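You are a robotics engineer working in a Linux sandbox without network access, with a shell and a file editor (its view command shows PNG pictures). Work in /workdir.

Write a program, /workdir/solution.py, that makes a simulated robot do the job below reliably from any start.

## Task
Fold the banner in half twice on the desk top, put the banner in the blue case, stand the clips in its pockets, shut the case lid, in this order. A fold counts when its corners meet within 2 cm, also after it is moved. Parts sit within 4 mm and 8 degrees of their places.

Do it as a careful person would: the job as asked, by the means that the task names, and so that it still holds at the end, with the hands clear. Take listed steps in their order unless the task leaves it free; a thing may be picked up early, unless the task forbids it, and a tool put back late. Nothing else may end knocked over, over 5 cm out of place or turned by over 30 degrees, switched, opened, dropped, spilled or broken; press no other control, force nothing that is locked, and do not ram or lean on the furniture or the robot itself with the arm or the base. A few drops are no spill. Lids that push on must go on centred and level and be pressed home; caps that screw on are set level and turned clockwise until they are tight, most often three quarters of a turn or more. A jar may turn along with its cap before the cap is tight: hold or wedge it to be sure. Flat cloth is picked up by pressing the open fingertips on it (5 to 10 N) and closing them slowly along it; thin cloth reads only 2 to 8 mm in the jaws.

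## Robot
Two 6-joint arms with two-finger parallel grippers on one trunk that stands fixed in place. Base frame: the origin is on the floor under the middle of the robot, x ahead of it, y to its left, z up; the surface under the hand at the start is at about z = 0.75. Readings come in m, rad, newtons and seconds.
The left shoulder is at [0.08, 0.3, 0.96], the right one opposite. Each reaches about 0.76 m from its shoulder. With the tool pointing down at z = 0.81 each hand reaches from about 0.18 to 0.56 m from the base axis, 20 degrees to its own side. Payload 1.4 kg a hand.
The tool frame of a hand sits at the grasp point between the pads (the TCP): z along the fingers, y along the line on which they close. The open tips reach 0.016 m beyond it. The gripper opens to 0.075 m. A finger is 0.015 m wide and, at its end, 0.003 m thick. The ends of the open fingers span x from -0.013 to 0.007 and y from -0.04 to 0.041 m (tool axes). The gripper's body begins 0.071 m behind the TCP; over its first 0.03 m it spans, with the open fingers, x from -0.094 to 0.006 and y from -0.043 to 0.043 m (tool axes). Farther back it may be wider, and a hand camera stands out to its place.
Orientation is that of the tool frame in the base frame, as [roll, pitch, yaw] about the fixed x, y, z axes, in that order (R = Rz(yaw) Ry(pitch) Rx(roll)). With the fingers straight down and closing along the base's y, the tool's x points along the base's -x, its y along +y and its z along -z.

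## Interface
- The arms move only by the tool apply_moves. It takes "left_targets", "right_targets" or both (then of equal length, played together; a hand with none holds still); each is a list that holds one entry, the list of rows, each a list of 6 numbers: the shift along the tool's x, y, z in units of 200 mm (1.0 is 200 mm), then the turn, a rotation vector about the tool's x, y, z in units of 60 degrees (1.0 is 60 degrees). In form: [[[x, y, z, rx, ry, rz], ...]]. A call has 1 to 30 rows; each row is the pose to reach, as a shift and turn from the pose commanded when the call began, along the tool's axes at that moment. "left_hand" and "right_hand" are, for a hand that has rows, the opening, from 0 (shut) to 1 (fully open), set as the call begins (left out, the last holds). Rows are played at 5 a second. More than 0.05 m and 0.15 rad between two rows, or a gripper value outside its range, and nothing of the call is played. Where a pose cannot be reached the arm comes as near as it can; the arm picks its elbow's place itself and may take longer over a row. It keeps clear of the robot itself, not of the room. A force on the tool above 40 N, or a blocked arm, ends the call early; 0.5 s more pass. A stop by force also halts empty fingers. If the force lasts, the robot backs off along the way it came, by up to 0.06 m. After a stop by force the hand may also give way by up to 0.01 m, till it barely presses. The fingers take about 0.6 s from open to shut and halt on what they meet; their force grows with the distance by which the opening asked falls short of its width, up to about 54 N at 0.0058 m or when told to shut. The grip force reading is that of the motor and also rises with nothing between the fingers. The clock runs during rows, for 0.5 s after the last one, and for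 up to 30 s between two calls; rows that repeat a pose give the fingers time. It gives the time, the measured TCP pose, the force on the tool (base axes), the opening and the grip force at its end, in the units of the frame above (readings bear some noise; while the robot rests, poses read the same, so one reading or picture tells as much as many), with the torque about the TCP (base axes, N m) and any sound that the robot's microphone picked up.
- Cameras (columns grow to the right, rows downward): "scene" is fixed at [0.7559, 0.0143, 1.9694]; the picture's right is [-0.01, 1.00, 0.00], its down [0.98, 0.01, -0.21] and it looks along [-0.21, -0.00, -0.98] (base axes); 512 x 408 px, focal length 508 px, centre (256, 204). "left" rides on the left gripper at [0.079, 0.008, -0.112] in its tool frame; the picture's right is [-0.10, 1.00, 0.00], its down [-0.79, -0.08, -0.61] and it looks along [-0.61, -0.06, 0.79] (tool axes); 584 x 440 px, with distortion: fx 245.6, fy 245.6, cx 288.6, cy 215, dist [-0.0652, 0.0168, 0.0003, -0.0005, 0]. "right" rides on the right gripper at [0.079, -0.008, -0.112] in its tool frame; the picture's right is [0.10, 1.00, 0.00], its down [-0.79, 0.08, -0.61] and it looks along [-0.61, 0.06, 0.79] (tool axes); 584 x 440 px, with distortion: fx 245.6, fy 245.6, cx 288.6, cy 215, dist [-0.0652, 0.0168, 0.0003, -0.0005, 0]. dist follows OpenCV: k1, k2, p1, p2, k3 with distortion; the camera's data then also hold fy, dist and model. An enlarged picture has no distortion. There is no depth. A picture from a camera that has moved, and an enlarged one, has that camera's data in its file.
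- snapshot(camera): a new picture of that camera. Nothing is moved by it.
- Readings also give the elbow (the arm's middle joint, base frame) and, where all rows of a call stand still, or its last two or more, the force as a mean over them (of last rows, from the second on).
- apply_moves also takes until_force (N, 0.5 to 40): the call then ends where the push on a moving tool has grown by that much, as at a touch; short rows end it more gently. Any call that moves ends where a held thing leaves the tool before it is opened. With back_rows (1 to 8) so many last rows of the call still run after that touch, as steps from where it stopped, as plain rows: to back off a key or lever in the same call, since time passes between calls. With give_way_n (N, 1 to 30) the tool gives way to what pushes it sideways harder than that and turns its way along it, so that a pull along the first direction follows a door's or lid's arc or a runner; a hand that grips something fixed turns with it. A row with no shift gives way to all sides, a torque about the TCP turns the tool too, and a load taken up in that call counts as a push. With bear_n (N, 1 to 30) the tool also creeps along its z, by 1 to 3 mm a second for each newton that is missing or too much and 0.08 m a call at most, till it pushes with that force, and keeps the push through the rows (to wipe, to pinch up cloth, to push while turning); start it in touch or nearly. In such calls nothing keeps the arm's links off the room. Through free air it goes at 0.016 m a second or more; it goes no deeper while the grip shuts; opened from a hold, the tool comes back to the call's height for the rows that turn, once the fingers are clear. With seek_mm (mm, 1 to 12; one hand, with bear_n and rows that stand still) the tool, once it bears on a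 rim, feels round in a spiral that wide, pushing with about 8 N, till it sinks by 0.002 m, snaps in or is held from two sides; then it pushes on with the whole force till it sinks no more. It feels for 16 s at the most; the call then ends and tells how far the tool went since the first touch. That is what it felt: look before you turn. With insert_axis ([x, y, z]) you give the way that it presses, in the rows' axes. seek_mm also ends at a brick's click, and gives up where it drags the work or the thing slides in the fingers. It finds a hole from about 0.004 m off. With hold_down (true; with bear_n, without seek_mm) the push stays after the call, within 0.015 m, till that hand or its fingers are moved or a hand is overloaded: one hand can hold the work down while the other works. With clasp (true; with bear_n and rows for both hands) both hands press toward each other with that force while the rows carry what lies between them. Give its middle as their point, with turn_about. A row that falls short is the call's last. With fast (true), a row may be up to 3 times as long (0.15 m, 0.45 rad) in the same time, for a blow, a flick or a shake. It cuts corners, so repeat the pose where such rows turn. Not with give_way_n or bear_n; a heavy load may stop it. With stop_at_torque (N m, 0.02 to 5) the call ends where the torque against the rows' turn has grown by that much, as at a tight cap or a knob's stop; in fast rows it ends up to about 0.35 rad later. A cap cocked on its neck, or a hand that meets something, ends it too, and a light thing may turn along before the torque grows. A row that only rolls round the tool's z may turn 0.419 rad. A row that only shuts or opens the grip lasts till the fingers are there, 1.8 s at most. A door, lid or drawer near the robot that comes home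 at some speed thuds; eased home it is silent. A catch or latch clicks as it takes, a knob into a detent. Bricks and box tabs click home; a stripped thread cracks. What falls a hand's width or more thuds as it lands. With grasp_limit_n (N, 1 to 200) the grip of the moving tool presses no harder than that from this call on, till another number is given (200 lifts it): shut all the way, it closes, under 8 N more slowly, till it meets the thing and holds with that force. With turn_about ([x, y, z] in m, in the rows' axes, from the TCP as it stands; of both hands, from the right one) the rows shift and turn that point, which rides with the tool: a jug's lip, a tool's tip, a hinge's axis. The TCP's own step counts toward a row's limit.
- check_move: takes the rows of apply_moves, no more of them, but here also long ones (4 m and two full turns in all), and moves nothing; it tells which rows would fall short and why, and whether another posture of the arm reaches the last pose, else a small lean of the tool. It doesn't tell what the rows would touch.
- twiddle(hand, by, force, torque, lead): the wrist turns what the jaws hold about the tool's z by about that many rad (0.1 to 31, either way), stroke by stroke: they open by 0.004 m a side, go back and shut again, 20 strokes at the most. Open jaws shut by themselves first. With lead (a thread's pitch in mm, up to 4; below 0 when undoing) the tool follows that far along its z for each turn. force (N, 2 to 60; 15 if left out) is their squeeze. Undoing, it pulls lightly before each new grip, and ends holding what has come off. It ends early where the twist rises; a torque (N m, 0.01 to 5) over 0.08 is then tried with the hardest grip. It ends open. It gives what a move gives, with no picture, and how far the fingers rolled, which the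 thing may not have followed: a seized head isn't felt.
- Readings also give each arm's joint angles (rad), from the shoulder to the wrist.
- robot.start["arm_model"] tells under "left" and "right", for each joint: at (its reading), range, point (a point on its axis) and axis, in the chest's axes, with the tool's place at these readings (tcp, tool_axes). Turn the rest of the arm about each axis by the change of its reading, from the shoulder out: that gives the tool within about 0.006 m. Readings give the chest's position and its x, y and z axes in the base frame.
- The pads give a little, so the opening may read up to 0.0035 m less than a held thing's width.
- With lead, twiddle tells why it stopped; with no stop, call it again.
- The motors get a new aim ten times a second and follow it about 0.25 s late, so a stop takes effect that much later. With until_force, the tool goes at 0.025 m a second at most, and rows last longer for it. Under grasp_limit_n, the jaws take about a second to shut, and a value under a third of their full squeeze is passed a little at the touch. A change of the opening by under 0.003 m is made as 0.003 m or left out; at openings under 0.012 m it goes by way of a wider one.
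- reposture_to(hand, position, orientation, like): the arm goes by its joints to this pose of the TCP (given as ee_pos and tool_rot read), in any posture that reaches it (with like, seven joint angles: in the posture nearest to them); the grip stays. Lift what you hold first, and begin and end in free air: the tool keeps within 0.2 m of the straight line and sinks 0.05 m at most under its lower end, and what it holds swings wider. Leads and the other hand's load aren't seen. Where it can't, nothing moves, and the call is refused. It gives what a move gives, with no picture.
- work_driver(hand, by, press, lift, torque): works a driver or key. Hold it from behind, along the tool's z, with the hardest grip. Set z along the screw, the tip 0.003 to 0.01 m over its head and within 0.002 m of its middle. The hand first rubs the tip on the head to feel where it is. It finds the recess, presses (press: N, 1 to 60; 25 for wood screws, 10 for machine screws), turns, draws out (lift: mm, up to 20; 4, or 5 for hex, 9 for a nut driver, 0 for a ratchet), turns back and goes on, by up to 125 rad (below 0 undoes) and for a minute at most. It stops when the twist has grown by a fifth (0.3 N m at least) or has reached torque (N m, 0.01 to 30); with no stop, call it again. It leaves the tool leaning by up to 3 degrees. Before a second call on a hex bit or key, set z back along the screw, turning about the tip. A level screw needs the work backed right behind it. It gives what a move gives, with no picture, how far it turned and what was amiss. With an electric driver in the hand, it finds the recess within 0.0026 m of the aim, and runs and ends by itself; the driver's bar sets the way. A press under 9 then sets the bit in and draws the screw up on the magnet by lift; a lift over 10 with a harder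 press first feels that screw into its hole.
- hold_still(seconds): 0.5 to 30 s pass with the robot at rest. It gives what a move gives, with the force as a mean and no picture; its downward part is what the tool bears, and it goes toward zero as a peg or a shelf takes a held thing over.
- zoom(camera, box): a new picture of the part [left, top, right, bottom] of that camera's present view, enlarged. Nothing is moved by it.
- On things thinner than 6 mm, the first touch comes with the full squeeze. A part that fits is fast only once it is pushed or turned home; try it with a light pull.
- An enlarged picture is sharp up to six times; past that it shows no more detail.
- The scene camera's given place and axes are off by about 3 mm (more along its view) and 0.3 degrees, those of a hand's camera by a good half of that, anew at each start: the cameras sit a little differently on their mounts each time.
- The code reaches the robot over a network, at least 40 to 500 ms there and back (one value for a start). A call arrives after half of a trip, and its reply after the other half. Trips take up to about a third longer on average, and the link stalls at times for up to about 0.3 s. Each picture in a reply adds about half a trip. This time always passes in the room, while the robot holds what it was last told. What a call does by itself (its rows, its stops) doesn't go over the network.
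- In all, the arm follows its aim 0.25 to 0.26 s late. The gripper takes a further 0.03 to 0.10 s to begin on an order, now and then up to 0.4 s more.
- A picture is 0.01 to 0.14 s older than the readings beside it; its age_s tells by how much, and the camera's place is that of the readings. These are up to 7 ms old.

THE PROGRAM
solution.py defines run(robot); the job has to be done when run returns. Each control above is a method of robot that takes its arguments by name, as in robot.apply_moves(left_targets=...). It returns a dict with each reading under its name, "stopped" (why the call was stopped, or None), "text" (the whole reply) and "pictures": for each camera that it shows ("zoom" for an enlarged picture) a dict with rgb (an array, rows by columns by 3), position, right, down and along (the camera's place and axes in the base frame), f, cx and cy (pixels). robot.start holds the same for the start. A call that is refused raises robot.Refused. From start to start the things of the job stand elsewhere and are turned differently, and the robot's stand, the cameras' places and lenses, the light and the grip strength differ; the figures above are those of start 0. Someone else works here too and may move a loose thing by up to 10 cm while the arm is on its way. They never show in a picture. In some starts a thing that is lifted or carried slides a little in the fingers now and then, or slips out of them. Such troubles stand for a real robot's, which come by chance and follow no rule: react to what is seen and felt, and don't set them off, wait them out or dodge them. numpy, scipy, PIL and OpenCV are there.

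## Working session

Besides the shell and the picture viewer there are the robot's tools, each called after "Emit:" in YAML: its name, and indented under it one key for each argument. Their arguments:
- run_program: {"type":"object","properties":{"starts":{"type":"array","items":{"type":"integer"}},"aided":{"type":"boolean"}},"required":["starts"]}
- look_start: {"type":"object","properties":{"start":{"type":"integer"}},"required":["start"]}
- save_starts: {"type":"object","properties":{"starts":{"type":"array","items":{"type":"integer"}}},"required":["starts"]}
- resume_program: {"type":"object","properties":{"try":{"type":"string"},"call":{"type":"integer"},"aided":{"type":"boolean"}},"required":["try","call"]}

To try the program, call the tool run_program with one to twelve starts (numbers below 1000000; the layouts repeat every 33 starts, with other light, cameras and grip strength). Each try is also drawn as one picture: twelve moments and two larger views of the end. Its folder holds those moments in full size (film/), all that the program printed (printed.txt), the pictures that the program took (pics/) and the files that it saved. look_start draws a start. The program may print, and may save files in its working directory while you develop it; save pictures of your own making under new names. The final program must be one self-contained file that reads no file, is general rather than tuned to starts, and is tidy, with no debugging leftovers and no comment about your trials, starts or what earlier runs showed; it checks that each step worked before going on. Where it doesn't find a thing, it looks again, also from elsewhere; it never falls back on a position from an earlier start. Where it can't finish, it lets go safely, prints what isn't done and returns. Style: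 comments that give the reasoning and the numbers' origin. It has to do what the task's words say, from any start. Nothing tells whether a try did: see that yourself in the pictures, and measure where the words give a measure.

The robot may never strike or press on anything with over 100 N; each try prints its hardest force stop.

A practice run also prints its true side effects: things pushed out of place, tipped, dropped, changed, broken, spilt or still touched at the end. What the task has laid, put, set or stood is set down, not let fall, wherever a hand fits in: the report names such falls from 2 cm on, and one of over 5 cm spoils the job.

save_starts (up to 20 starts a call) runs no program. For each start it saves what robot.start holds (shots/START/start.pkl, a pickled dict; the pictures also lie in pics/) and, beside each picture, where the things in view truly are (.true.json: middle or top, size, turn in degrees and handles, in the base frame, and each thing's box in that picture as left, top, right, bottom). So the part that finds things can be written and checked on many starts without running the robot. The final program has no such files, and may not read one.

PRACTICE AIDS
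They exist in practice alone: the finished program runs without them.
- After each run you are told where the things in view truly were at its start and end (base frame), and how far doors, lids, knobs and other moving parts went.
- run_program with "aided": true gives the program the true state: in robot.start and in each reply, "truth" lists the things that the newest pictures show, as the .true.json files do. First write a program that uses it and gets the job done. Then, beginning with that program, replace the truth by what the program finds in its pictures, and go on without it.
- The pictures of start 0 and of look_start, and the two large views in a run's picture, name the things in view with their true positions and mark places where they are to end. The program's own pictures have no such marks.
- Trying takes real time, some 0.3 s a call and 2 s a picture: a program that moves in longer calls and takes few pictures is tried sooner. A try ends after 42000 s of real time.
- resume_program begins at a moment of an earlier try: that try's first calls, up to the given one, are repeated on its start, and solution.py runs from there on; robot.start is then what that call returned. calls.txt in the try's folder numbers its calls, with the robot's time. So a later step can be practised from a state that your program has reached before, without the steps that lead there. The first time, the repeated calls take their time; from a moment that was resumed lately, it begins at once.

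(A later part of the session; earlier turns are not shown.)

```bash
cd /workdir; cat src/10_motion.py
```

```text
import re
from contextlib import suppress
from copy import copy
from functools import lru_cache
from itertools import chain, islice, product

import numpy as np
import cv2
from scipy import ndimage
from scipy.optimize import least_squares
from scipy.spatial.transform import Rotation

# ---------------------------------------------------------------------------------------------
# Geometry of the arms
# ---------------------------------------------------------------------------------------------

HANDS = ("left", "right")
SIDE = {"left": 1.0, "right": -1.0}
OTHER = {"left": "right", "right": "left"}
DESK_Z = 0.75
TIP = 0.016  # the fingertips reach this far beyond the TCP
FULL_GAP = 0.075
ROW_TIME, LONGEST_ROW = 0.2, 0.125
UP = np.array([0.0, 0.0, 1.0])
POINTING_DOWN = np.diag([-1.0, 1.0, -1.0])

# Link sizes and joint ranges, read off robot.start["arm_model"].
ARM_ROOT = {hand: np.array([0.06, 0.3 * SIDE[hand]]) for hand in HANDS}
SHOULDER_OUT, SHOULDER_Z = 0.02, 0.96
UPPER_ARM, FOREARM, WRIST_LINK, ELBOW_ZERO = 0.264, 0.2523, 0.074, 0.240
WRIST_TO_TCP = np.array([0.0437, 0.0, 0.1664])
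JOINT_LOW = np.array([-2.58, -1.536, 0.30, -1.536, -1.536, -2.059])
JOINT_HIGH = np.array([2.58, 2.059, 3.054, 1.536, 1.536, 2.059])
# Where there is a choice the elbow is kept bent: stretched, its friction can read as a force of 40 N on the tool.
ELBOW_BENT = 0.58
MOST_TWIST = 1.92  # of the hand's yaw from the arm's own direction: the last joint's range, less a margin
# The joints' zero errors turn the hand everywhere, but were measured to shift it by under 2 mm at this place.
HOME = {hand: (np.array([0.397, 0.3 * SIDE[hand], 0.883]), POINTING_DOWN) for hand in HANDS}
# Friction stops each joint short of its command; this is four fifths of that angle, so as not to overshoot.
JOINT_DRAG = np.radians([0.25, 1.0, 0.8, 0.6, 0.35, 0.6])
# Spheres (x, y, z, radius in the tool's axes) round wrist, gripper, fingers and camera, sized from pictures.
HAND_SPHERES = np.array([[-0.044, 0, -0.166, 0.045], [-0.044, 0, -0.115, 0.052], [-0.04, 0.035, -0.07, 0.035],
                         [-0.04, -0.035, -0.07, 0.035], [-0.02, 0.035, -0.03, 0.022], [-0.02, -0.035, -0.03, 0.022],
                         [-0.003, 0.025, 0.004, 0.012], [-0.003, -0.025, 0.004, 0.012], [0.035, 0, -0.125, 0.022],
                         [0.079, 0, -0.112, 0.025]])
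# The robot refuses poses that it reckons too near to itself; these margins cover how its reckoning differs from the spheres.
ARM_ROOM, TRUNK_ROOM = 0.02, 0.015
# Reasons for a stop that a sticking joint can also set off.
FELL_SHORT = "fell short"
FALSE_ALARMS = ("arm was blocked", FELL_SHORT)
LOST = "left the tool"  # cloth that only shifts between the fingers is reported so too; whether it is lost shows in the end


class Trouble(Exception):
    """A step failed in a way that the program cannot mend."""


def unit(v):
    return np.asarray(v, float) / (np.linalg.norm(v) + 1e-12)


def norm(v):
    return float(np.linalg.norm(v))


def wrap(angle, period=2 * np.pi):
    return (angle + period / 2) % period - period / 2


def bearing(v):
    return float(np.arctan2(v[1], v[0]))


def heading(angle):
    return np.array([np.cos(angle), np.sin(angle)])


def across(v):
    """The plane vector v turned a quarter turn to the left."""
    return np.array([-v[1], v[0]])


def at(xy, height):
    """The point this high above the desk."""
    return np.array([xy[0], xy[1], DESK_Z + height])


def turn(rotvec):
    return cv2.Rodrigues(np.asarray(rotvec, float))[0]


def yawed(yaw):
    return turn(UP * yaw)


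def turn_between(a, b):
    """Rotation vector, in base axes, that takes orientation a to b."""
    return Rotation.from_matrix(b @ a.T).as_rotvec()


def tool(yaw, tilt=0.0, toward=None):
    """Fingers down, closing across the direction yaw, then swung out by tilt toward a bearing."""
    toward = yaw if toward is None else toward
    axis = np.array([np.sin(toward), -np.cos(toward), 0.0])
    return turn(axis * tilt) @ turn(UP * yaw) @ POINTING_DOWN


def outward(hand, point):
    """The bearing of a point as seen from the arm's first joint."""
    return bearing(np.asarray(point)[:2] - ARM_ROOT[hand])


def joints_for(hand, position, axes):
    """Inverse kinematics: the six joint angles, and by how far (m) the pose is beyond the stretched arm."""
    wrist = position - axes @ WRIST_TO_TCP
    swing = outward(hand, wrist)
    local = turn(-UP * swing) @ axes
    sideways = np.arcsin(np.clip(local[1, 2], -1, 1))
    pitch = np.arctan2(local[0, 2], local[2, 2]) % (2 * np.pi)
    roll = bearing(((turn([0, pitch, 0]) @ turn([-sideways, 0, 0])).T @ local)[:, 0])
    out = norm(wrist[:2] - ARM_ROOT[hand]) - SHOULDER_OUT - WRIST_LINK * np.sin(pitch)
    up = wrist[2] - SHOULDER_Z - WRIST_LINK * np.cos(pitch)
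    span = np.hypot(out, up)
    bend = np.arccos(np.clip((span**2 - UPPER_ARM**2 - FOREARM**2) / (2 * UPPER_ARM * FOREARM), -1, 1))
    shoulder = np.arctan2(out, up) - np.arctan2(FOREARM * np.sin(bend), UPPER_ARM + FOREARM * np.cos(bend))
    elbow = bend + ELBOW_ZERO
    joints = np.array([swing, shoulder, elbow, wrap(pitch - shoulder - elbow), sideways, roll])
    return joints, max(0.0, span - UPPER_ARM - FOREARM)


def pose_for(hand, joints):
    """Forward kinematics."""
    swing, shoulder, elbow, wrist, sideways, roll = joints
    slopes = np.array([shoulder, shoulder + elbow - ELBOW_ZERO, shoulder + elbow + wrist])
    links = np.array([UPPER_ARM, FOREARM, WRIST_LINK])
    centre = np.append(ARM_ROOT[hand] + heading(swing) * (SHOULDER_OUT + links @ np.sin(slopes)),
                       SHOULDER_Z + links @ np.cos(slopes))
    axes = turn(UP * swing) @ turn([0, slopes[2], 0]) @ turn([-sideways, 0, 0]) @ turn(UP * roll)
    return centre + axes @ WRIST_TO_TCP, axes


def jacobian(hand, joints):
    """Shift and turn of the tool (rows) for each joint (columns)."""
    position, axes = pose_for(hand, joints)
    nudged = [pose_for(hand, joints + 1e-5 * step) for step in np.eye(6)]
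    return np.array([np.append(p - position, turn_between(axes, r)) for p, r in nudged]).T / 1e-5


def joint_room(hand, position, axes, elbow=ELBOW_BENT):
    """How far (rad) the joint nearest to a limit stays from it at this pose; below 0 if out of reach."""
    joints, beyond = joints_for(hand, position, axes)
    return float(min(*(joints - JOINT_LOW), *(JOINT_HIGH - joints), joints[2] - elbow)) - 10 * beyond


def blend(a, b, share):
    return a[0] + (b[0] - a[0]) * share, turn(turn_between(a[1], b[1]) * share) @ a[1]


def stride(a, b):
    """The distance between two poses; as in a row's limits, 3 rad count as a metre."""
    return max(norm(b[0] - a[0]), norm(turn_between(a[1], b[1])) / 3)


def within_reach(hand, pose, elbow=0.0):
    """The pose, with the fingers swung outward as far as it takes to keep the joints off their limits."""
    point, axes = pose
    pivot = np.append(-across(heading(outward(hand, point))), 0)
    best, most = pose, -np.inf
    for tilt in np.arange(0, 1.2, 0.03):
        leaning = turn(pivot * tilt) @ axes
        room = joint_room(hand, point, leaning, elbow)
        if room > 0.05:
            return point, leaning
        if room > most + 0.01:
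            best, most = (point, leaning), room
    return best


def swung(hand, a, b, share):
    """A pose between a and b on an arc round the arm's root, on which no joint turns the long way round."""
    polar = [np.array([outward(hand, p), norm(p[:2] - ARM_ROOT[hand]), p[2]]) for p, _ in (a, b)]
    swing, radius, z = polar[0] + share * (polar[1] - polar[0])
    joints = [joints_for(hand, *pose)[0] for pose in (a, b)]
    axes = pose_for(hand, joints[0] + share * (joints[1] - joints[0]))[1]
    return np.append(ARM_ROOT[hand] + radius * heading(swing), z), axes


def arm_spheres(hand, pose):
    """Middles and radii of spheres that hold the arm from the middle of the upper arm on."""
    point, axes = pose
    swing, shoulder, elbow, wrist = joints_for(hand, point, axes)[0][:4]

    def along(slope):
        return np.append(np.sin(slope) * heading(swing), np.cos(slope))

    joint = np.append(ARM_ROOT[hand] + SHOULDER_OUT * heading(swing), SHOULDER_Z) + UPPER_ARM * along(shoulder)
    forearm = joint + np.outer(np.linspace(0, FOREARM, 5), along(shoulder + elbow - ELBOW_ZERO))
    motor = point - axes @ WRIST_TO_TCP + 0.055 * along(shoulder + elbow + wrist - np.pi / 2)
    middles = np.vstack([forearm, motor, point + HAND_SPHERES[:, :3] @ axes.T, joint - 0.1 * along(shoulder)])
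    return middles, np.concatenate([[0.071] + [0.05] * 4, [0.042], HAND_SPHERES[:, 3], [0.045]])


def between_spheres(some, others):
    return float((np.linalg.norm(some[0][:, None] - others[0], axis=-1) - some[1][:, None] - others[1]).min())


def between_arms(poses):
    """How far the two arms stay from each other."""
    return between_spheres(*(arm_spheres(hand, poses[hand]) for hand in HANDS))


def off_trunk(hand, pose):
    """How far the hand stays from the beam that carries the arms, whose size is that which check_move keeps off."""
    middles, radii = arm_spheres(hand, pose)
    return float((np.linalg.norm(np.maximum(np.abs(middles) - [0.166, 0.44, 0.871], 0), axis=1) - radii).min())


def off_desk(hand, pose):
    """How far the gripper's body and the camera stay above the desk."""
    middles, radii = arm_spheres(hand, pose)
    return float((middles[:, 2] - radii)[radii >= 0.025].min() - DESK_Z)


def yaw_of(axes):
    """The yaw that tool() was given, for a tool that leans by less than a quarter turn."""
    lean = np.cross(axes[:, 2], -UP)
    return bearing(turn(unit(lean) * np.arccos(np.clip(-axes[2, 2], -1, 1))) @ -axes[:, 0])


def upright(hand, point, yaw=None, room=0.15):
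    """The pose at a point with the fingers as near to vertical as the reach allows."""
    point, out = np.array(point, float), outward(hand, point)
    yaw = out if yaw is None else out + np.clip(wrap(yaw - out), -1.8, 1.8)
    poses = [(point, tool(yaw, tilt, out)) for tilt in np.arange(0, 1.6, 0.04)]
    rooms = [min(joint_room(hand, *pose), room) for pose in poses]
    return poses[int(np.argmax(rooms))]


def fingertips(pose):
    return pose[0] + TIP * pose[1][:, 2]


def fingertips_at(hand, point, axes):
    """The pose with the fingertips at a point, its axes turned and swung outward no more than the joints require."""
    out = outward(hand, point)
    twist = wrap(yaw_of(axes) - out)
    axes = yawed(np.clip(twist, -MOST_TWIST, MOST_TWIST) - twist) @ axes
    best, most = None, -np.inf
    for tilt in np.arange(0, 1.6, 0.04):
        leaning = turn(np.append(-across(heading(out)), 0) * tilt) @ axes
        pose = point - TIP * leaning[:, 2], leaning
        room = joint_room(hand, *pose)
        if room > 0.11:
            return pose
        if room > most + 0.01:
            best, most = pose, room
    return best


def both_at(places, axes):
    """Poses for both hands' fingertips at these places, leaning apart as far as the arms need room."""
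    pivot = np.append(across(unit((places["left"] - places["right"])[:2])), 0)
    best, most = None, -np.inf
    for lean in np.arange(0, 0.71, 0.1):
        poses = {hand: fingertips_at(hand, places[hand], turn(pivot * lean * SIDE[hand]) @ axes[hand]) for hand in HANDS}
        room = between_arms(poses)
        if room > ARM_ROOM:
            return poses
        if room > most:
            best, most = poses, room
    return best


class Arms:
    """Moves the hands to true poses in the base frame, making up for the joints' zero errors and friction."""

    def __init__(self, robot):
        self.robot = robot
        self.state = robot.start
        self.zero_error = {hand: np.zeros(6) for hand in HANDS}
        self.shift = {hand: np.zeros(3) for hand in HANDS}
        self.sent, self.aim, self.lead = {}, {}, {}
        self.clicks, self.adrift = 0, set()
        for hand in HANDS:
            self.take_reading_as_aim(hand)

    def reading(self, hand):
        axes = Rotation.from_euler("xyz", self.state[hand + "_tool_rot"]).as_matrix()
        return np.array(self.state[hand + "_ee_pos"]), axes

    def joints(self, hand):
        return joints_for(hand, *self.reading(hand))[0] + self.zero_error[hand]

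    def joints_at(self, hand, pose):
        return joints_for(hand, pose[0] - self.shift[hand], pose[1])[0]

    def pose(self, hand, joints=None):
        point, axes = pose_for(hand, self.joints(hand) if joints is None else joints)
        return point + self.shift[hand], axes

    def gap(self, hand):
        return self.state[hand + "_finger_gap"]

    def set_zero_error(self, hand, zero_error):
        aim = self.joints_at(hand, self.aim[hand]) + zero_error - self.zero_error[hand]
        self.zero_error[hand] = zero_error
        self.shift[hand] = HOME[hand][0] - pose_for(hand, joints_for(hand, *HOME[hand])[0] + zero_error)[0]
        self.aim[hand] = self.pose(hand, aim)

    def take_reading_as_aim(self, hand):
        self.sent[hand], self.aim[hand], self.lead[hand] = self.reading(hand), self.pose(hand), np.zeros(6)

    def regain(self, hand):
        """Rows count from the commanded pose, which is only roughly known after a stop: this sets it anew, in free air."""
        if hand in self.adrift:
            point, axes = self.sent[hand]
            with suppress(self.robot.Refused):
                self.state = self.robot.reposture_to(hand=hand, position=point.tolist(), like=list(self.state[hand + "_joint angles"]),
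                                                     orientation=Rotation.from_matrix(axes).as_euler("xyz").tolist())
                self.adrift.remove(hand)

    def _commands(self, hand, poses):
        """The poses to ask for: each joint's command leads by its drag in the direction in which it moves."""
        commands, before = [], self.joints_at(hand, self.aim[hand])
        for pose in poses:
            joints, lead = self.joints_at(hand, pose), self.lead[hand]
            self.lead[hand] = np.clip(lead + 3 * (joints - before), np.minimum(lead, -JOINT_DRAG), np.maximum(lead, JOINT_DRAG))
            commands.append(pose_for(hand, np.clip(joints + self.lead[hand] - self.zero_error[hand], JOINT_LOW, JOINT_HIGH)))
            before = joints
        return commands

    def _play(self, rows, gaps=None, **options):
        """One call of apply_moves. Returns why it ended early, if it did."""
        commands = {hand: self._commands(hand, poses) for hand, poses in rows.items()}
        for hand, poses in commands.items():
            origin, axes = self.sent[hand]
            options[hand + "_targets"] = [[
                (axes.T @ (p - origin) / 0.2).tolist() + (axes.T @ turn_between(axes, r) / (np.pi / 3)).tolist()
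                for p, r in poses]]
            if max(map(stride, [self.sent[hand]] + poses, poses)) > 0.049:
                options["fast"] = True
        for hand, gap in (gaps or {}).items():
            options[hand + "_hand"] = float(np.clip(gap / FULL_GAP, 0, 1))
        try:
            self.state = self.robot.apply_moves(**options)
        except self.robot.Refused as refusal:
            log('REFUSED', refusal)
            return f"refused: {refusal}"
        self.clicks += "click" in self.state["text"]
        stopped = self.state["stopped"]
        short = re.search(r"out of reach.*?row (\d+)", self.state["text"])
        if short and not stopped:
            stopped = f"{FELL_SHORT} in row {short[1]}"
        for hand in HANDS if stopped else ():
            # A stop also makes an idle hand's present place its command.
            self.take_reading_as_aim(hand)
            self.adrift.add(hand)
        for hand in () if stopped else rows:
            self.sent[hand], self.aim[hand] = commands[hand][-1], rows[hand][-1]
        return stopped

    def follow(self, paths, speed=0.2, gaps=None, wait=0, **options):
        """Move the hands in step through their waypoints; speed is in m/s, or a list with one for each leg."""
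        legs = len(next(iter(paths.values())))
        rows = {hand: [] for hand in paths}
        for leg, pace in enumerate(np.broadcast_to(speed, legs)):
            ends = {hand: (path[leg - 1] if leg else self.aim[hand], path[leg]) for hand, path in paths.items()}
            count = max(1, int(np.ceil(max(stride(*pair) for pair in ends.values()) / (ROW_TIME * pace))))
            shares = np.arange(1, count + 1) / count
            if leg == legs - 1 and pace > 0.15:
                shares = np.insert(shares, -1, 1 - 0.25 / count)  # a gentle stop, as the wrist trails
            for hand, pair in ends.items():
                rows[hand] += [within_reach(hand, blend(*pair, share)) for share in shares]
        return self.play(rows, gaps, wait, **options)

    def play(self, rows, gaps=None, wait=0, despite=FALSE_ALARMS, **options):
        """Any number of rows; a hand that has fewer waits for the other. A stop for a reason in despite is passed over once."""
        count = max(map(len, rows.values())) + wait
        steps = {hand: [self.aim[hand]] for hand in rows}
        for index in range(count):
            ends = {hand: (steps[hand][-1], poses[min(index, len(poses) - 1)]) for hand, poses in rows.items()}
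            parts = 1 + int(max(stride(*pair) for pair in ends.values()) / LONGEST_ROW)
            for hand, pair in ends.items():
                steps[hand] += [blend(*pair, part / parts) for part in range(1, parts + 1)]
        for first in range(1, len(next(iter(steps.values()))), 30):
            stopped = self._play({hand: poses[first:first + 30] for hand, poses in steps.items()}, gaps, **options)
            row = re.search(r"in row (\d+)", stopped or "")
            if row and any(reason in stopped for reason in despite):
                rest = {hand: poses[min(first + int(row[1]), len(poses)) - 1:] for hand, poses in steps.items()}
                return self.play(rest, gaps, despite=(), **options)
            if stopped:
                return stopped
        return None

    def go(self, hand, *waypoints, gap=None, **options):
        return self.follow({hand: list(waypoints)}, gaps=None if gap is None else {hand: gap}, **options)

    def grip(self, gaps, **options):
        return self.play({hand: [self.aim[hand]] for hand in gaps}, gaps, **options)

    def settle(self, hands, tolerance=0.001, tries=4):
        """Nudge the joints' commands till the hands, which must be free of contact, rest at their aims."""
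        for _ in range(tries):
            off = [hand for hand in hands if stride(self.pose(hand), self.aim[hand]) > tolerance]
            if not off:
                return
            for hand in off:
                miss = self.joints_at(hand, self.aim[hand]) - self.joints(hand)
                way = np.sign(miss)
                # A joint sticks till its command is a whole drag ahead; what it already has of that counts.
                lead = way * np.maximum(way * (self.lead[hand] + miss), 0.8 * JOINT_DRAG)
                self.lead[hand] = np.where(np.abs(miss) > 0.001, lead, self.lead[hand])
            self.play({hand: [self.aim[hand]] for hand in off})
```

Emit:
run_program:
  starts: [156,147,142,145,148,149,134,135,138,157,158,139]
  aided: true

```text
start 156: the program ran to its end; ended at 911 s after 570 calls; force stops 1, the hardest at 40 N; side effects: none; picture: runs/054_start156/film.png
truly, at the start (base frame, m): banner middle [0.439, 0.193, 0.768], its own corners [[0.354, 0.311, 0.776], [0.39, 0.231, 0.752], [0.498, 0.137, 0.751], [0.498, 0.192, 0.751]], 26% lying open; desk top top [0.485, 0.16, 0.75], turned -90.0 degrees; banner case top [0.416, -0.165, 0.754], turned -90.0 degrees; orange banner clip middle [0.589, 0.512, 0.765], turned 33.0 degrees; orange banner clip middle [0.233, 0.399, 0.765], turned -40.0 degrees; orange banner clip middle [0.422, 0.415, 0.765], turned -89.0 degrees; orange banner clip middle [0.348, 0.501, 0.765], turned 169.0 degrees; case lid middle [0.551, -0.165, 0.924], turned to 105.0 degrees (shut 0.0, open 105.0); blue case middle [0.385, -0.165, 0.772], turned -90.0 degrees; place card middle [0.3, -0.69, 0.751], turned -85.0 degrees; right cable flap middle [0.792, 0.401, 0.752],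 turned to -0.0 degrees (shut 0.0, open 100.0)
truly, at the end (base frame, m): banner middle [0.425, 0.335, 0.753], its own corners [[0.306, 0.546, 0.76], [0.512, 0.53, 0.752], [0.451, 0.134, 0.757], [0.299, 0.14, 0.754]], 78% lying open; desk top top [0.485, 0.16, 0.75], turned -90.0 degrees; banner case top [0.456, -0.599, 0.754], turned 125.0 degrees; orange banner clip middle [0.45, 0.626, 0.765], turned 40.0 degrees; orange banner clip middle [0.247, 0.626, 0.765], turned 60.0 degrees; orange banner clip middle [0.384, 0.628, 0.765], turned -134.0 degrees; orange banner clip middle [0.318, 0.627, 0.765], turned -128.0 degrees; case lid middle [0.346, -0.678, 0.924], turned to 105.0 degrees (shut 0.0, open 105.0); blue case middle [0.481, -0.581, 0.772], turned 125.0 degrees; wet wipes pack middle [0.793, -0.555, 0.926]
truly, parts that move: case lid turns from 0 (shut) to 105 (open) degrees: 105 at the start, 105 to 105 on the way, 105 at the end; right cable flap turns from 0 (shut) to 100 (open) degrees: -0 at the start, -0 to -0 on the way, -0 at the end; canister flap turns from 0 (shut) to 130 (open) degrees: -0 at the start, -0 to -0 on the way, -0 at the end
Stopped, as the right arm is blocked. Not done: fold the banner twice and put it in the case; stand the clips in the pockets; shut the lid.

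start 147: the program ran to its end; ended at 1064 s after 607 calls; force stops 0; side effects: none; picture: runs/054_start147/film.png
truly, at the start (base frame, m): banner middle [0.528, 0.272, 0.769], its own corners [[0.409, 0.361, 0.765], [0.458, 0.282, 0.752], [0.611, 0.252, 0.751], [0.631, 0.302, 0.751]], 26% lying open; desk top top [0.535, 0.16, 0.75], turned -90.0 degrees; banner case top [0.466, -0.165, 0.754], turned -90.0 degrees; orange banner clip middle [0.519, 0.491, 0.765], turned -46.0 degrees; orange banner clip middle [0.35, 0.499, 0.765], turned 120.0 degrees; orange banner clip middle [0.652, 0.567, 0.765], turned -68.0 degrees; orange banner clip middle [0.354, 0.616, 0.765], turned 48.0 degrees; case lid middle [0.601, -0.165, 0.924], turned to 105.0 degrees (shut 0.0, open 105.0); blue case middle [0.435, -0.165, 0.772], turned -90.0 degrees; place card middle [0.35, -0.69, 0.751], turned -85.0 degrees; sheet of paper middle [0.42, 0.972, 0.75], its own corners [[0.533, 1.115, 0.75], [0.323, 1.126, 0.75], [0.307, 0.829, 0.75], [0.517, 0.818, 0.75]], 100% lying open
truly, at the end (base frame, m): banner middle [0.528, 0.272, 0.769], its own corners [[0.409, 0.361, 0.765], [0.458, 0.282, 0.752], [0.611, 0.252, 0.751], [0.631, 0.302, 0.751]], 26% lying open; desk top top [0.535, 0.16, 0.75], turned -90.0 degrees; banner case top [0.589, -0.09, 0.754], turned -73.0 degrees; orange banner clip middle [0.519, 0.491, 0.765], turned -46.0 degrees; orange banner clip middle [0.35, 0.499, 0.765], turned 120.0 degrees; orange banner clip middle [0.652, 0.567, 0.765], turned -68.0 degrees; orange banner clip middle [0.354, 0.616, 0.765], turned 48.0 degrees; case lid middle [0.719, -0.051, 0.924], turned to 105.0 degrees (shut 0.0, open 105.0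); place card middle [0.35, -0.69, 0.751], turned -85.0 degrees
truly, parts that move: case lid turns from 0 (shut) to 105 (open) degrees: 105 at the start, 103.8 to 105 on the way, 105 at the end; back leaf of the table 9 card turns from 0 (shut) to 180 (open) degrees: -0 at the start, -0 to -0 on the way, -0 at the end; left latch of the clear box turns from 0 (shut) to 158 (open) degrees: 158 at the start, 158 to 158 on the way, 158 at the end
Stopped, as the banner is out of reach. Not done: fold the banner twice and put it in the case; stand the clips in the pockets; shut the lid.

start 142: the program ran to its end; ended at 1305 s after 929 calls; force stops 0; side effects: none; picture: runs/054_start142/film.png
truly, at the start (base frame, m): banner middle [0.577, 0.201, 0.773], its own corners [[0.451, 0.269, 0.766], [0.519, 0.205, 0.751], [0.685, 0.155, 0.763], [0.591, 0.252, 0.796]], 22% lying open; desk top top [0.585, 0.06, 0.75], turned -90.0 degrees; banner case top [0.516, -0.265, 0.754], turned -90.0 degrees; orange banner clip middle [0.564, 0.467, 0.765], turned -133.0 degrees; orange banner clip middle [0.546, 0.291, 0.765], turned -87.0 degrees; orange banner clip middle [0.536, 0.391, 0.765], turned 101.0 degrees; orange banner clip middle [0.431, 0.424, 0.765], turned -120.0 degrees; case lid middle [0.651, -0.265, 0.924], turned to 105.0 degrees (shut 0.0, open 105.0); blue case middle [0.485, -0.265, 0.772], turned -90.0 degrees
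truly, at the end (base frame, m): banner middle [0.562, 0.179, 0.755], its own corners [[0.586, -0.048, 0.751], [0.41, 0.035, 0.771], [0.532, 0.412, 0.751], [0.579, 0.345, 0.763]], 63% lying open; desk top top [0.585, 0.06, 0.75], turned -90.0 degrees; banner case top [0.516, -0.265, 0.754], turned -90.0 degrees; orange banner clip middle [0.56, 0.475, 0.765], turned -131.0 degrees; orange banner clip middle [0.47, 0.521, 0.765], turned -75.0 degrees; orange banner clip middle [0.412, 0.522, 0.765], turned 123.0 degrees; orange banner clip middle [0.347, 0.52, 0.765], turned -142.0 degrees; case lid middle [0.651, -0.265, 0.924], turned to 105.0 degrees (shut 0.0, open 105.0); blue case middle [0.485, -0.265, 0.772], turned -90.0 degrees; right cable flap middle [0.892, 0.301, 0.752], turned to -0.0 degrees (shut 0.0, open 100.0)
truly, parts that move: case lid turns from 0 (shut) to 105 (open) degrees: 105 at the start, 105 to 105 on the way, 105 at the end; right cable flap turns from 0 (shut) to 100 (open) degrees: -0 at the start, -0 to -0 on the way, -0 at the end; canister flap turns from 0 (shut) to 130 (open) degrees: -0 at the start, -0 to -0 on the way, -0 at the end

start 145: the program ran to its end; ended at 1305 s after 856 calls; force stops 0; side effects: none; picture: runs/054_start145/film.png
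truly, at the start (base frame, m): banner middle [0.577, 0.269, 0.772], its own corners [[0.463, 0.358, 0.768], [0.511, 0.295, 0.751], [0.641, 0.271, 0.751], [0.55, 0.27, 0.801]], 23% lying open; desk top top [0.535, 0.21, 0.75], turned -90.0 degrees; banner case top [0.466, -0.115, 0.754], turned -90.0 degrees; orange banner clip middle [0.415, 0.672, 0.765], turned 101.0 degrees; orange banner clip middle [0.465, 0.528, 0.765], turned 62.0 degrees; orange banner clip middle [0.305, 0.642, 0.765], turned 136.0 degrees; orange banner clip middle [0.424, 0.595, 0.765], turned -1.0 degrees; case lid middle [0.601, -0.115, 0.924], turned to 105.0 degrees (shut 0.0, open 105.0); blue case middle [0.435, -0.115, 0.772], turned -90.0 degrees; place card middle [0.35, -0.64, 0.751], turned -85.0 degrees
truly, at the end (base frame, m): banner middle [0.447, 0.251, 0.752], its own corners [[0.516, 0.045, 0.751], [0.309, 0.049, 0.753], [0.322, 0.461, 0.751], [0.518, 0.451, 0.752]], 82% lying open; desk top top [0.535, 0.21, 0.75], turned -90.0 degrees; banner case top [0.466, -0.115, 0.754], turned -90.0 degrees; orange banner clip middle [0.415, 0.672, 0.765], turned 101.0 degrees; orange banner clip middle [0.552, 0.674, 0.765], turned 38.0 degrees; orange banner clip middle [0.305, 0.642, 0.765], turned 136.0 degrees; orange banner clip middle [0.49, 0.67, 0.765], turned 42.0 degrees; case lid middle [0.601, -0.115, 0.924], turned to 105.0 degrees (shut 0.0, open 105.0); place card middle [0.35, -0.64, 0.751], turned -85.0 degrees
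truly, parts that move: case lid turns from 0 (shut) to 105 (open) degrees: 105 at the start, 105 to 105 on the way, 105 at the end; right cable flap turns from 0 (shut) to 100 (open) degrees: -0 at the start, -0 to -0 on the way, -0 at the end

start 148: the program ran to its end; ended at 1302 s after 832 calls; force stops 0; side effects: banner is still touched; picture: runs/054_start148/film.png
truly, at the start (base frame, m): banner middle [0.549, -0.15, 0.768], its own corners [[0.43, -0.039, 0.76], [0.481, -0.119, 0.752], [0.619, -0.169, 0.751], [0.628, -0.154, 0.779]], 30% lying open; desk top top [0.535, -0.19, 0.75], turned -90.0 degrees; banner case top [0.466, -0.515, 0.754], turned -90.0 degrees; orange banner clip middle [0.374, 0.218, 0.765], turned 79.0 degrees; orange banner clip middle [0.294, 0.238, 0.765], turned 21.0 degrees; orange banner clip middle [0.278, 0.095, 0.765], turned -92.0 degrees; orange banner clip middle [0.437, 0.115, 0.765], turned 17.0 degrees; case lid middle [0.601, -0.515, 0.924], turned to 105.0 degrees (shut 0.0, open 105.0); blue case middle [0.435, -0.515, 0.772], turned -90.0 degrees; sheet of paper middle [0.42, 0.622, 0.75], its own corners [[0.533, 0.765, 0.75], [0.323, 0.776, 0.75], [0.307, 0.479, 0.75], [0.517, 0.468, 0.75]], 100% lying open; sheet of paper middle [0.505, 0.653, 0.751], its own corners [[0.66, 0.559, 0.75], [0.646, 0.768, 0.75], [0.35, 0.747, 0.751], [0.364, 0.538, 0.751]], 100% lying open; wipes canister middle [0.795, 0.492, 0.963], turned 57.0 degrees
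truly, at the end (base frame, m): banner middle [0.378, 0.039, 1.044], its own corners [[0.422, 0.101, 0.894], [0.381, 0.067, 0.811], [0.327, -0.02, 1.06], [0.372, 0.034, 1.267]], 14% lying open; desk top top [0.535, -0.19, 0.75], turned -90.0 degrees; banner case top [0.466, -0.515, 0.754], turned -90.0 degrees; orange banner clip middle [0.288, 0.265, 0.765], turned 20.0 degrees; orange banner clip middle [0.423, 0.273, 0.765], turned -4.0 degrees; orange banner clip middle [0.491, 0.275, 0.765], turned -3.0 degrees; case lid middle [0.601, -0.515, 0.924], turned to 105.0 degrees (shut 0.0, open 105.0); sheet of paper middle [0.42, 0.622, 0.75], its own corners [[0.533, 0.765, 0.75], [0.323, 0.776, 0.75], [0.307, 0.479, 0.75], [0.517, 0.468, 0.75]], 100% lying open
truly, parts that move: case lid turns from 0 (shut) to 105 (open) degrees: 105 at the start, 105 to 105 on the way, 105 at the end; right cable flap turns from 0 (shut) to 100 (open) degrees: -0 at the start, -0 to -0 on the way, -0 at the end

start 149: the program ran to its end; ended at 1301 s after 876 calls; force stops 1, the hardest at 40 N; side effects: banner is still touched; picture: runs/054_start149/film.png
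truly, at the start (base frame, m): banner middle [0.473, -0.062, 0.767], its own corners [[0.359, 0.042, 0.765], [0.396, -0.042, 0.752], [0.55, -0.094, 0.751], [0.605, 0.002, 0.751]], 32% lying open; desk top top [0.535, -0.19, 0.75], turned -90.0 degrees; banner case top [0.466, -0.515, 0.754], turned -90.0 degrees; orange banner clip middle [0.312, 0.105, 0.765], turned 25.0 degrees; orange banner clip middle [0.349, 0.289, 0.765], turned 149.0 degrees; orange banner clip middle [0.544, 0.289, 0.765], turned 135.0 degrees; orange banner clip middle [0.513, 0.181, 0.765], turned 71.0 degrees; case lid middle [0.601, -0.515, 0.924], turned to 105.0 degrees (shut 0.0, open 105.0); blue case middle [0.435, -0.515, 0.772], turned -90.0 degrees; sheet of paper middle [0.42, 0.622, 0.75], its own corners [[0.533, 0.765, 0.75], [0.323, 0.776, 0.75], [0.307, 0.479, 0.75], [0.517, 0.468, 0.75]], 100% lying open; sheet of paper middle [0.505, 0.653, 0.751], its own corners [[0.66, 0.559, 0.75], [0.646, 0.768, 0.75], [0.35, 0.747, 0.751], [0.364, 0.538, 0.751]], 100% lying open; wipes canister middle [0.795, 0.492, 0.963], turned 57.0 degrees
truly, at the end (base frame, m): banner middle [0.5, -0.038, 0.755], its own corners [[0.346, -0.136, 0.763], [0.527, -0.236, 0.757], [0.386, 0.064, 0.757], [0.547, 0.184, 0.768]], 52% lying open; desk top top [0.535, -0.19, 0.75], turned -90.0 degrees; banner case top [0.466, -0.515, 0.754], turned -90.0 degrees; orange banner clip middle [0.415, 0.272, 0.765], turned -4.0 degrees; orange banner clip middle [0.349, 0.289, 0.765], turned 149.0 degrees; orange banner clip middle [0.544, 0.289, 0.765], turned 135.0 degrees; orange banner clip middle [0.394, 0.342, 0.765], turned 7.0 degrees; case lid middle [0.601, -0.515, 0.924], turned to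 105.0 degrees (shut 0.0, open 105.0); right cable flap middle [0.842, 0.051, 0.752], turned to -0.0 degrees (shut 0.0, open 100.0); blue case middle [0.435, -0.515, 0.772], turned -90.0 degrees; table sign middle [0.939, 0.28, 0.804], turned 113.0 degrees; power bank middle [0.854, 0.441, 0.917], turned 47.0 degrees; wipes canister middle [0.795, 0.492, 0.963], turned 57.0 degrees
truly, parts that move: case lid turns from 0 (shut) to 105 (open) degrees: 105 at the start, 105 to 105 on the way, 105 at the end; right cable flap turns from 0 (shut) to 100 (open) degrees: -0 at the start, -0 to -0 on the way, -0 at the end; canister flap turns from 0 (shut) to 130 (open) degrees: -0 at the start, -0 to -0 on the way, -0 at the end

start 134: the program ran to its end; ended at 1301 s after 924 calls; force stops 0; side effects: banner is still touched; picture: runs/054_start134/film.png
truly, at the start (base frame, m): banner middle [0.403, 0.177, 0.772], its own corners [[0.264, 0.204, 0.766], [0.35, 0.17, 0.751], [0.477, 0.211, 0.751], [0.357, 0.166, 0.805]], 22% lying open; desk top top [0.485, 0.06, 0.75], turned -90.0 degrees; banner case top [0.416, -0.265, 0.754], turned -90.0 degrees; orange banner clip middle [0.333, 0.458, 0.765], turned 155.0 degrees; orange banner clip middle [0.248, 0.49, 0.765], turned 132.0 degrees; orange banner clip middle [0.393, 0.419, 0.765], turned -73.0 degrees; orange banner clip middle [0.65, 0.471, 0.765], turned 80.0 degrees; case lid middle [0.551, -0.265, 0.924], turned to 105.0 degrees (shut 0.0, open 105.0); blue case middle [0.385, -0.265, 0.772], turned -90.0 degrees; sheet of paper middle [0.37, 0.872, 0.75], its own corners [[0.483, 1.015, 0.75], [0.273, 1.026, 0.75], [0.257, 0.729, 0.75], [0.467, 0.718, 0.75]], 100%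 lying open; sheet of paper middle [0.455, 0.903, 0.751], its own corners [[0.61, 0.809, 0.75], [0.596, 1.018, 0.75], [0.3, 0.997, 0.751], [0.314, 0.788, 0.751]], 100% lying open
truly, at the end (base frame, m): banner middle [0.376, -0.08, 1.126], its own corners [[0.404, -0.089, 1.044], [0.346, -0.068, 1.231], [0.385, -0.11, 1.019], [0.382, -0.107, 0.921]], 12% lying open; desk top top [0.485, 0.06, 0.75], turned -90.0 degrees; banner case top [0.416, -0.265, 0.754], turned -90.0 degrees; orange banner clip middle [0.309, 0.52, 0.765], turned -138.0 degrees; orange banner clip middle [0.248, 0.49, 0.765], turned 132.0 degrees; orange banner clip middle [0.377, 0.52, 0.765], turned -145.0 degrees; orange banner clip middle [0.65, 0.471, 0.765], turned 80.0 degrees; case lid middle [0.551, -0.265, 0.924], turned to 105.0 degrees (shut 0.0, open 105.0); blue case middle [0.385, -0.265, 0.772], turned -90.0 degrees; place card middle [0.3, -0.79, 0.751], turned -85.0 degrees
truly, parts that move: case lid turns from 0 (shut) to 105 (open) degrees: 105 at the start, 105 to 105 on the way, 105 at the end; right cable flap turns from 0 (shut) to 100 (open) degrees: -0 at the start, -0 to -0 on the way, -0 at the end

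start 135: the program ran to its end; ended at 1301 s after 824 calls; force stops 0; side effects: banner is still touched; picture: runs/054_start135/film.png
truly, at the start (base frame, m): banner middle [0.485, 0.092, 0.773], its own corners [[0.355, 0.111, 0.76], [0.431, 0.087, 0.751], [0.589, 0.081, 0.751], [0.458, 0.128, 0.796]], 23% lying open; desk top top [0.535, 0.01, 0.75], turned -90.0 degrees; banner case top [0.466, -0.315, 0.754], turned -90.0 degrees; orange banner clip middle [0.365, 0.334, 0.765], turned -121.0 degrees; orange banner clip middle [0.458, 0.289, 0.765], turned -152.0 degrees; orange banner clip middle [0.317, 0.443, 0.765], turned 8.0 degrees; orange banner clip middle [0.527, 0.344, 0.765], turned 117.0 degrees; case lid middle [0.601, -0.315, 0.924], turned to 105.0 degrees (shut 0.0, open 105.0); blue case middle [0.435, -0.315, 0.772], turned -90.0 degrees
truly, at the end (base frame, m): banner middle [0.383, 0.131, 0.812], its own corners [[0.304, 0.28, 0.754], [0.42, 0.256, 0.956], [0.387, 0.04, 0.753], [0.34, -0.049, 0.751]], 33% lying open; desk top top [0.535, 0.01, 0.75], turned -90.0 degrees; banner case top [0.466, -0.315, 0.754], turned -90.0 degrees; orange banner clip middle [0.383, 0.478, 0.765], turned -151.0 degrees; orange banner clip middle [0.317, 0.443, 0.765], turned 8.0 degrees; orange banner clip middle [0.513, 0.472, 0.765], turned -159.0 degrees; case lid middle [0.601, -0.315, 0.924], turned to 105.0 degrees (shut 0.0, open 105.0); blue case middle [0.435, -0.315, 0.772], turned -90.0 degrees
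truly, parts that move: case lid turns from 0 (shut) to 105 (open) degrees: 105 at the start, 105 to 105 on the way, 105 at the end; right cable flap turns from 0 (shut) to 100 (open) degrees: -0 at the start, -0 to -0 on the way, -0 at the end; canister flap turns from 0 (shut) to 130 (open) degrees: -0 at the start, -0 to -0 on the way, -0 at the end

start 138: the program ran to its end; ended at 788 s after 525 calls; force stops 1, the hardest at 40 N; side effects: none; picture: runs/054_start138/film.png
truly, at the start (base frame, m): banner middle [0.586, 0.134, 0.766], its own corners [[0.461, 0.215, 0.751], [0.523, 0.143, 0.752], [0.676, 0.11, 0.751], [0.687, 0.161, 0.754]], 29% lying open; desk top top [0.535, 0.06, 0.75], turned -90.0 degrees; banner case top [0.466, -0.265, 0.754], turned -90.0 degrees; orange banner clip middle [0.454, 0.322, 0.765], turned 140.0 degrees; orange banner clip middle [0.333, 0.47, 0.765], turned 138.0 degrees; orange banner clip middle [0.721, 0.351, 0.765], turned -114.0 degrees; orange banner clip middle [0.581, 0.269, 0.765], turned 169.0 degrees; case lid middle [0.601, -0.265, 0.924], turned to 105.0 degrees (shut 0.0, open 105.0); blue case middle [0.435, -0.265, 0.772], turned -90.0 degrees
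truly, at the end (base frame, m): desk top top [0.535, 0.06, 0.75], turned -90.0 degrees; banner case top [0.467, -0.265, 0.754], turned -90.0 degrees; orange banner clip middle [0.34, -0.174, 0.769], turned -91.0 degrees; case lid middle [0.434, -0.265, 0.797], turned to -0.0 degrees (shut 0.0, open 105.0); blue case middle [0.436, -0.265, 0.772], turned -90.0 degrees; place card middle [0.35, -0.79, 0.751], turned -85.0 degrees
truly, parts that move: case lid turns from 0 (shut) to 105 (open) degrees: 105 at the start, -0 to 105 on the way, -0 at the end; right cable flap turns from 0 (shut) to 100 (open) degrees: -0 at the start, -0 to -0 on the way, -0 at the end
The banner is folded and in the case, the clips stand in the pockets, and the lid is shut.

start 157: the program ran to its end; ended at 1301 s after 779 calls; force stops 0; side effects: banner is still touched; picture: runs/054_start157/film.png
truly, at the start (base frame, m): banner middle [0.464, 0.173, 0.767], its own corners [[0.341, 0.253, 0.765], [0.407, 0.184, 0.752], [0.567, 0.149, 0.751], [0.47, 0.186, 0.788]], 28% lying open; desk top top [0.485, 0.06, 0.75], turned -90.0 degrees; banner case top [0.416, -0.265, 0.754], turned -90.0 degrees; orange banner clip middle [0.309, 0.467, 0.765], turned 144.0 degrees; orange banner clip middle [0.372, 0.279, 0.765], turned -51.0 degrees; orange banner clip middle [0.502, 0.327, 0.765], turned -53.0 degrees; orange banner clip middle [0.52, 0.458, 0.765], turned 37.0 degrees; case lid middle [0.551, -0.265, 0.924], turned to 105.0 degrees (shut 0.0, open 105.0); blue case middle [0.385, -0.265, 0.772], turned -90.0 degrees; sheet of paper middle [0.37, 0.872, 0.75], its own corners [[0.483, 1.015, 0.75], [0.273, 1.026, 0.75], [0.257, 0.729,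 0.75], [0.467, 0.718, 0.75]], 100% lying open; sheet of paper middle [0.455, 0.903, 0.751], its own corners [[0.61, 0.809, 0.75], [0.596, 1.018, 0.75], [0.3, 0.997, 0.751], [0.314, 0.788, 0.751]], 100% lying open
truly, at the end (base frame, m): banner middle [0.43, 0.15, 0.815], its own corners [[0.328, 0.144, 0.754], [0.326, 0.143, 0.751], [0.437, 0.049, 0.751], [0.431, 0.049, 0.751]], 21% lying open; desk top top [0.485, 0.06, 0.75], turned -90.0 degrees; banner case top [0.416, -0.265, 0.754], turned -90.0 degrees; orange banner clip middle [0.309, 0.467, 0.765], turned 144.0 degrees; orange banner clip middle [0.264, 0.521, 0.765], turned 47.0 degrees; orange banner clip middle [0.353, 0.523, 0.765], turned 37.0 degrees; orange banner clip middle [0.522, 0.482, 0.765], turned 19.0 degrees; case lid middle [0.551, -0.265, 0.924], turned to 105.0 degrees (shut 0.0, open 105.0); right cable flap middle [0.792, 0.301, 0.752], turned to -0.0 degrees (shut 0.0, open 100.0); blue case middle [0.385, -0.265, 0.772], turned -90.0 degrees
truly, parts that move: case lid turns from 0 (shut) to 105 (open) degrees: 105 at the start, 105 to 105 on the way, 105 at the end; right cable flap turns from 0 (shut) to 100 (open) degrees: -0 at the start, -0 to -0 on the way, -0 at the end

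start 158: the program ran to its end; ended at 1099 s after 739 calls; force stops 0; side effects: none; picture: runs/054_start158/film.png
truly, at the start (base frame, m): banner middle [0.555, 0.253, 0.772], its own corners [[0.44, 0.336, 0.768], [0.499, 0.275, 0.751], [0.638, 0.195, 0.754], [0.591, 0.291, 0.783]], 21% lying open; desk top top [0.535, 0.11, 0.75], turned -90.0 degrees; banner case top [0.466, -0.215, 0.754], turned -90.0 degrees; orange banner clip middle [0.275, 0.472, 0.765], turned 53.0 degrees; orange banner clip middle [0.322, 0.56, 0.765], turned 99.0 degrees; orange banner clip middle [0.498, 0.387, 0.765], turned -23.0 degrees; orange banner clip middle [0.469, 0.463, 0.765], turned 40.0 degrees; case lid middle [0.601, -0.215, 0.924], turned to 105.0 degrees (shut 0.0, open 105.0); blue case middle [0.435, -0.215, 0.772], turned -90.0 degrees
truly, at the end (base frame, m): desk top top [0.535, 0.11, 0.75], turned -90.0 degrees; banner case top [0.466, -0.215, 0.754], turned -90.0 degrees; orange banner clip middle [0.341, -0.126, 0.769], turned -91.0 degrees; case lid middle [0.433, -0.215, 0.797], turned to -0.0 degrees (shut 0.0, open 105.0); place card middle [0.35, -0.74, 0.751], turned -85.0 degrees; blue case middle [0.436, -0.215, 0.772], turned -90.0 degrees
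truly, parts that move: case lid turns from 0 (shut) to 105 (open) degrees: 105 at the start, -0 to 105 on the way, -0 at the end; right cable flap turns from 0 (shut) to 100 (open) degrees: -0 at the start, -0 to -0 on the way, -0 at the end
The banner is folded and in the case, the clips stand in the pockets, and the lid is shut.

start 139: the program ran to its end; ended at 1300 s after 781 calls; force stops 0; side effects: banner is still touched; picture: runs/054_start139/film.png
truly, at the start (base frame, m): banner middle [0.59, 0.12, 0.768], its own corners [[0.455, 0.172, 0.764], [0.521, 0.113, 0.752], [0.703, 0.124, 0.751], [0.7, 0.203, 0.751]], 29% lying open; desk top top [0.535, 0.01, 0.75], turned -90.0 degrees; banner case top [0.466, -0.315, 0.754], turned -90.0 degrees; orange banner clip middle [0.304, 0.394, 0.765], turned 3.0 degrees; orange banner clip middle [0.606, 0.417, 0.765], turned -67.0 degrees; orange banner clip middle [0.298, 0.315, 0.765], turned -77.0 degrees; orange banner clip middle [0.426, 0.386, 0.765], turned 152.0 degrees; case lid middle [0.601, -0.315, 0.924], turned to 105.0 degrees (shut 0.0, open 105.0); blue case middle [0.435, -0.315, 0.772], turned -90.0 degrees
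truly, at the end (base frame, m): banner middle [0.491, 0.156, 0.754], its own corners [[0.577, -0.056, 0.783], [0.339, 0.055, 0.753], [0.547, 0.395, 0.75], [0.369, 0.25, 0.751]], 55% lying open; desk top top [0.535, 0.01, 0.75], turned -90.0 degrees; banner case top [0.466, -0.315, 0.754], turned -90.0 degrees; orange banner clip middle [0.305, 0.469, 0.765], turned 36.0 degrees; orange banner clip middle [0.606, 0.417, 0.765], turned -67.0 degrees; orange banner clip middle [0.386, 0.471, 0.765], turned 29.0 degrees; orange banner clip middle [0.467, 0.47, 0.765], turned -156.0 degrees; case lid middle [0.601, -0.315, 0.924], turned to 105.0 degrees (shut 0.0, open 105.0); right cable flap middle [0.842, 0.251, 0.752], turned to -0.0 degrees (shut 0.0, open 100.0); blue case middle [0.435, -0.315, 0.772], turned -90.0 degrees; table sign middle [0.939, 0.48, 0.804], turned 113.0 degrees; wipes canister middle [0.795, 0.692, 0.963], turned 57.0 degrees; sheet of paper middle [0.42, 0.822, 0.75], its own corners [[0.533, 0.965, 0.75], [0.323, 0.976, 0.75], [0.307, 0.679, 0.75], [0.517, 0.668, 0.75]], 100% lying open
truly, parts that move: case lid turns from 0 (shut) to 105 (open) degrees: 105 at the start, 105 to 105 on the way, 105 at the end; right cable flap turns from 0 (shut) to 100 (open) degrees: -0 at the start, -0 to -0 on the way, -0 at the end
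```

```bash
cd /workdir; cat dev/seq.sh; dev/seq.sh 054
```

```text
#!/bin/bash
# seq.sh RUN: event sequence per start
for d in /workdir/runs/$1_start*; do echo -n "${d##*start}: "; grep -E "FOLD[123] |FORCED|UNFOLD|FLATTENED|RIDGE|DRAW|Traceback|CASE MOVED|checkpoint (stowed|clips)|ROUND" $d/log.txt | sed -E 's/^\[([0-9]+)\.[0-9]\|[0-9]+\] */\1 /; s/ top-bottom.*//; s/ \[\[.*//; s/ROUND //; s/checkpoint //; s/ true//; s/FLATTENED.*/flat/; s/FOLD/F/; s/ True/+/; s/ False/-/; s/diagonal/D/; s/turn/t/; s/UNF(OLD)?/U/; s/^[0-9]+ (t|U|flat)/\1/' | tr '\n' ';' ; echo; done
134: 62 D- back;t+ back;302 F1 8+;365 RIDGE 1 not held;379 F1 11+;flat;423 RIDGE 1 not held;439 F1 3+;flat;488 RIDGE 1 not held;502 F1 4+;flat;U+;526 D+ front;609 D- front;t- back;t+ front;t- back;908 F1 16+;948 RIDGE 1 not held;962 F1 15+;flat;1047 F1 11-;flat;1119 RIDGE 1 not held;1134 F1 7-;flat;U+;1157 D+ front;
135: 93 D- front;t+ front;370 F1 6+;462 F1 11+;flat;537 RIDGE 1 not held;551 F1 18-;flat;609 RIDGE 1 not held;623 F1 23-;flat;U+;t+ front;768 F1 8+;U-;901 D+ back;t+ front;1151 F1 14-;U+;
138: 76 D- front;t+ front;417 F1 5+;538 F2 149 tail 6 10;557 F3 10+;557 stowed 376;759 clips 502;
139: 93 D- front;125 D+ front;302 D- front;402 D+ back;577 D- back;828 D+ back;1287 D- back;
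142: 109 D- front;t+ back;337 F1 6+;436 F1 10-;flat;510 F1 4+;flat;U+;530 D+ front;607 D- front;t+ back;t- front;t+ back;918 F1 4+;977 RIDGE 1 not held;990 F1 2+;flat;1030 RIDGE 1 not held;1043 F1 2+;flat;1081 RIDGE 1 not held;1094 F1 3+;flat;U+;t- back;
145: 69 D- back;t+ back;t- front;t+ back;419 F1 10+;530 F1 10+;flat;631 F1 5+;flat;706 F1 4-;flat;U+;732 D+ front;983 D- front;t+ front;t- front;t- back;t- back;t+ front;
147: 181 D- back;181 CASE MOVED [10,11] 4;192 CASE MOVED [2,-2] 3;201 CASE MOVED [3,5] 2;205 CASE MOVED [2,4] 1;350 D+ back;350 CASE MOVED [43,0] 15;363 CASE MOVED [31,-3] 7;489 DRAW HEAP [749,-158] 0;516 DRAW HEAP [749,-158] 0;574 D- back;574 CASE MOVED [18,13] -2;586 CASE MOVED [44,49] -13;588 CASE MOVED [9,4] -2;592 CASE MOVED [-6,-3] 0;593 CASE MOVED [-32,-12] 2;828 D+ back;1057 D- back;
148: 75 D- front;t+ back;282 F1 8+;332 RIDGE 1 not held;346 F1 9+;flat;395 RIDGE 1 not held;408 F1 11+;flat;454 RIDGE 1 not held;468 F1 16-;flat;U+;t+ back;780 F1 8+;809 RIDGE 0 not held;823 F1 5+;flat;915 F1 4+;flat;978 F1 3+;flat;U+;1002 D+ front;1237 D- back;
149: 66 D- front;t- back;t+ front;350 F1 6+;397 RIDGE 1 not held;410 F1 4+;flat;493 F1 2+;flat;553 F1 8+;flat;U+;t+ front;687 F1 5+;812 F2 153 tail -11 39;U-;817 D+ back;899 D- back;966 D+ back;1037 D- back;1184 D+ front;
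156: 112 D- back;t+ back;t- front;t+ back;414 F1 not laid;U+;t- back;t- back;t+ front;t- front;t- front;886 CASE MOVED [96,-416] 215;
157: 77 D- front;t+ back;t+ front;t- front;t+ back;t+ front;474 F1 5+;U-;619 D+ back;t+ back;t+ front;t+ front;t- front;t- front;t+ back;t+ front;1195 F1 8+;
158: 76 D- front;t+ front;t- back;t+ front;434 F1 12-;U+;t+ front;t- back;t+ front;720 F1 6+;844 F2 149 tail 9 14;865 F3 5+;865 stowed 584;1062 clips 710;
```

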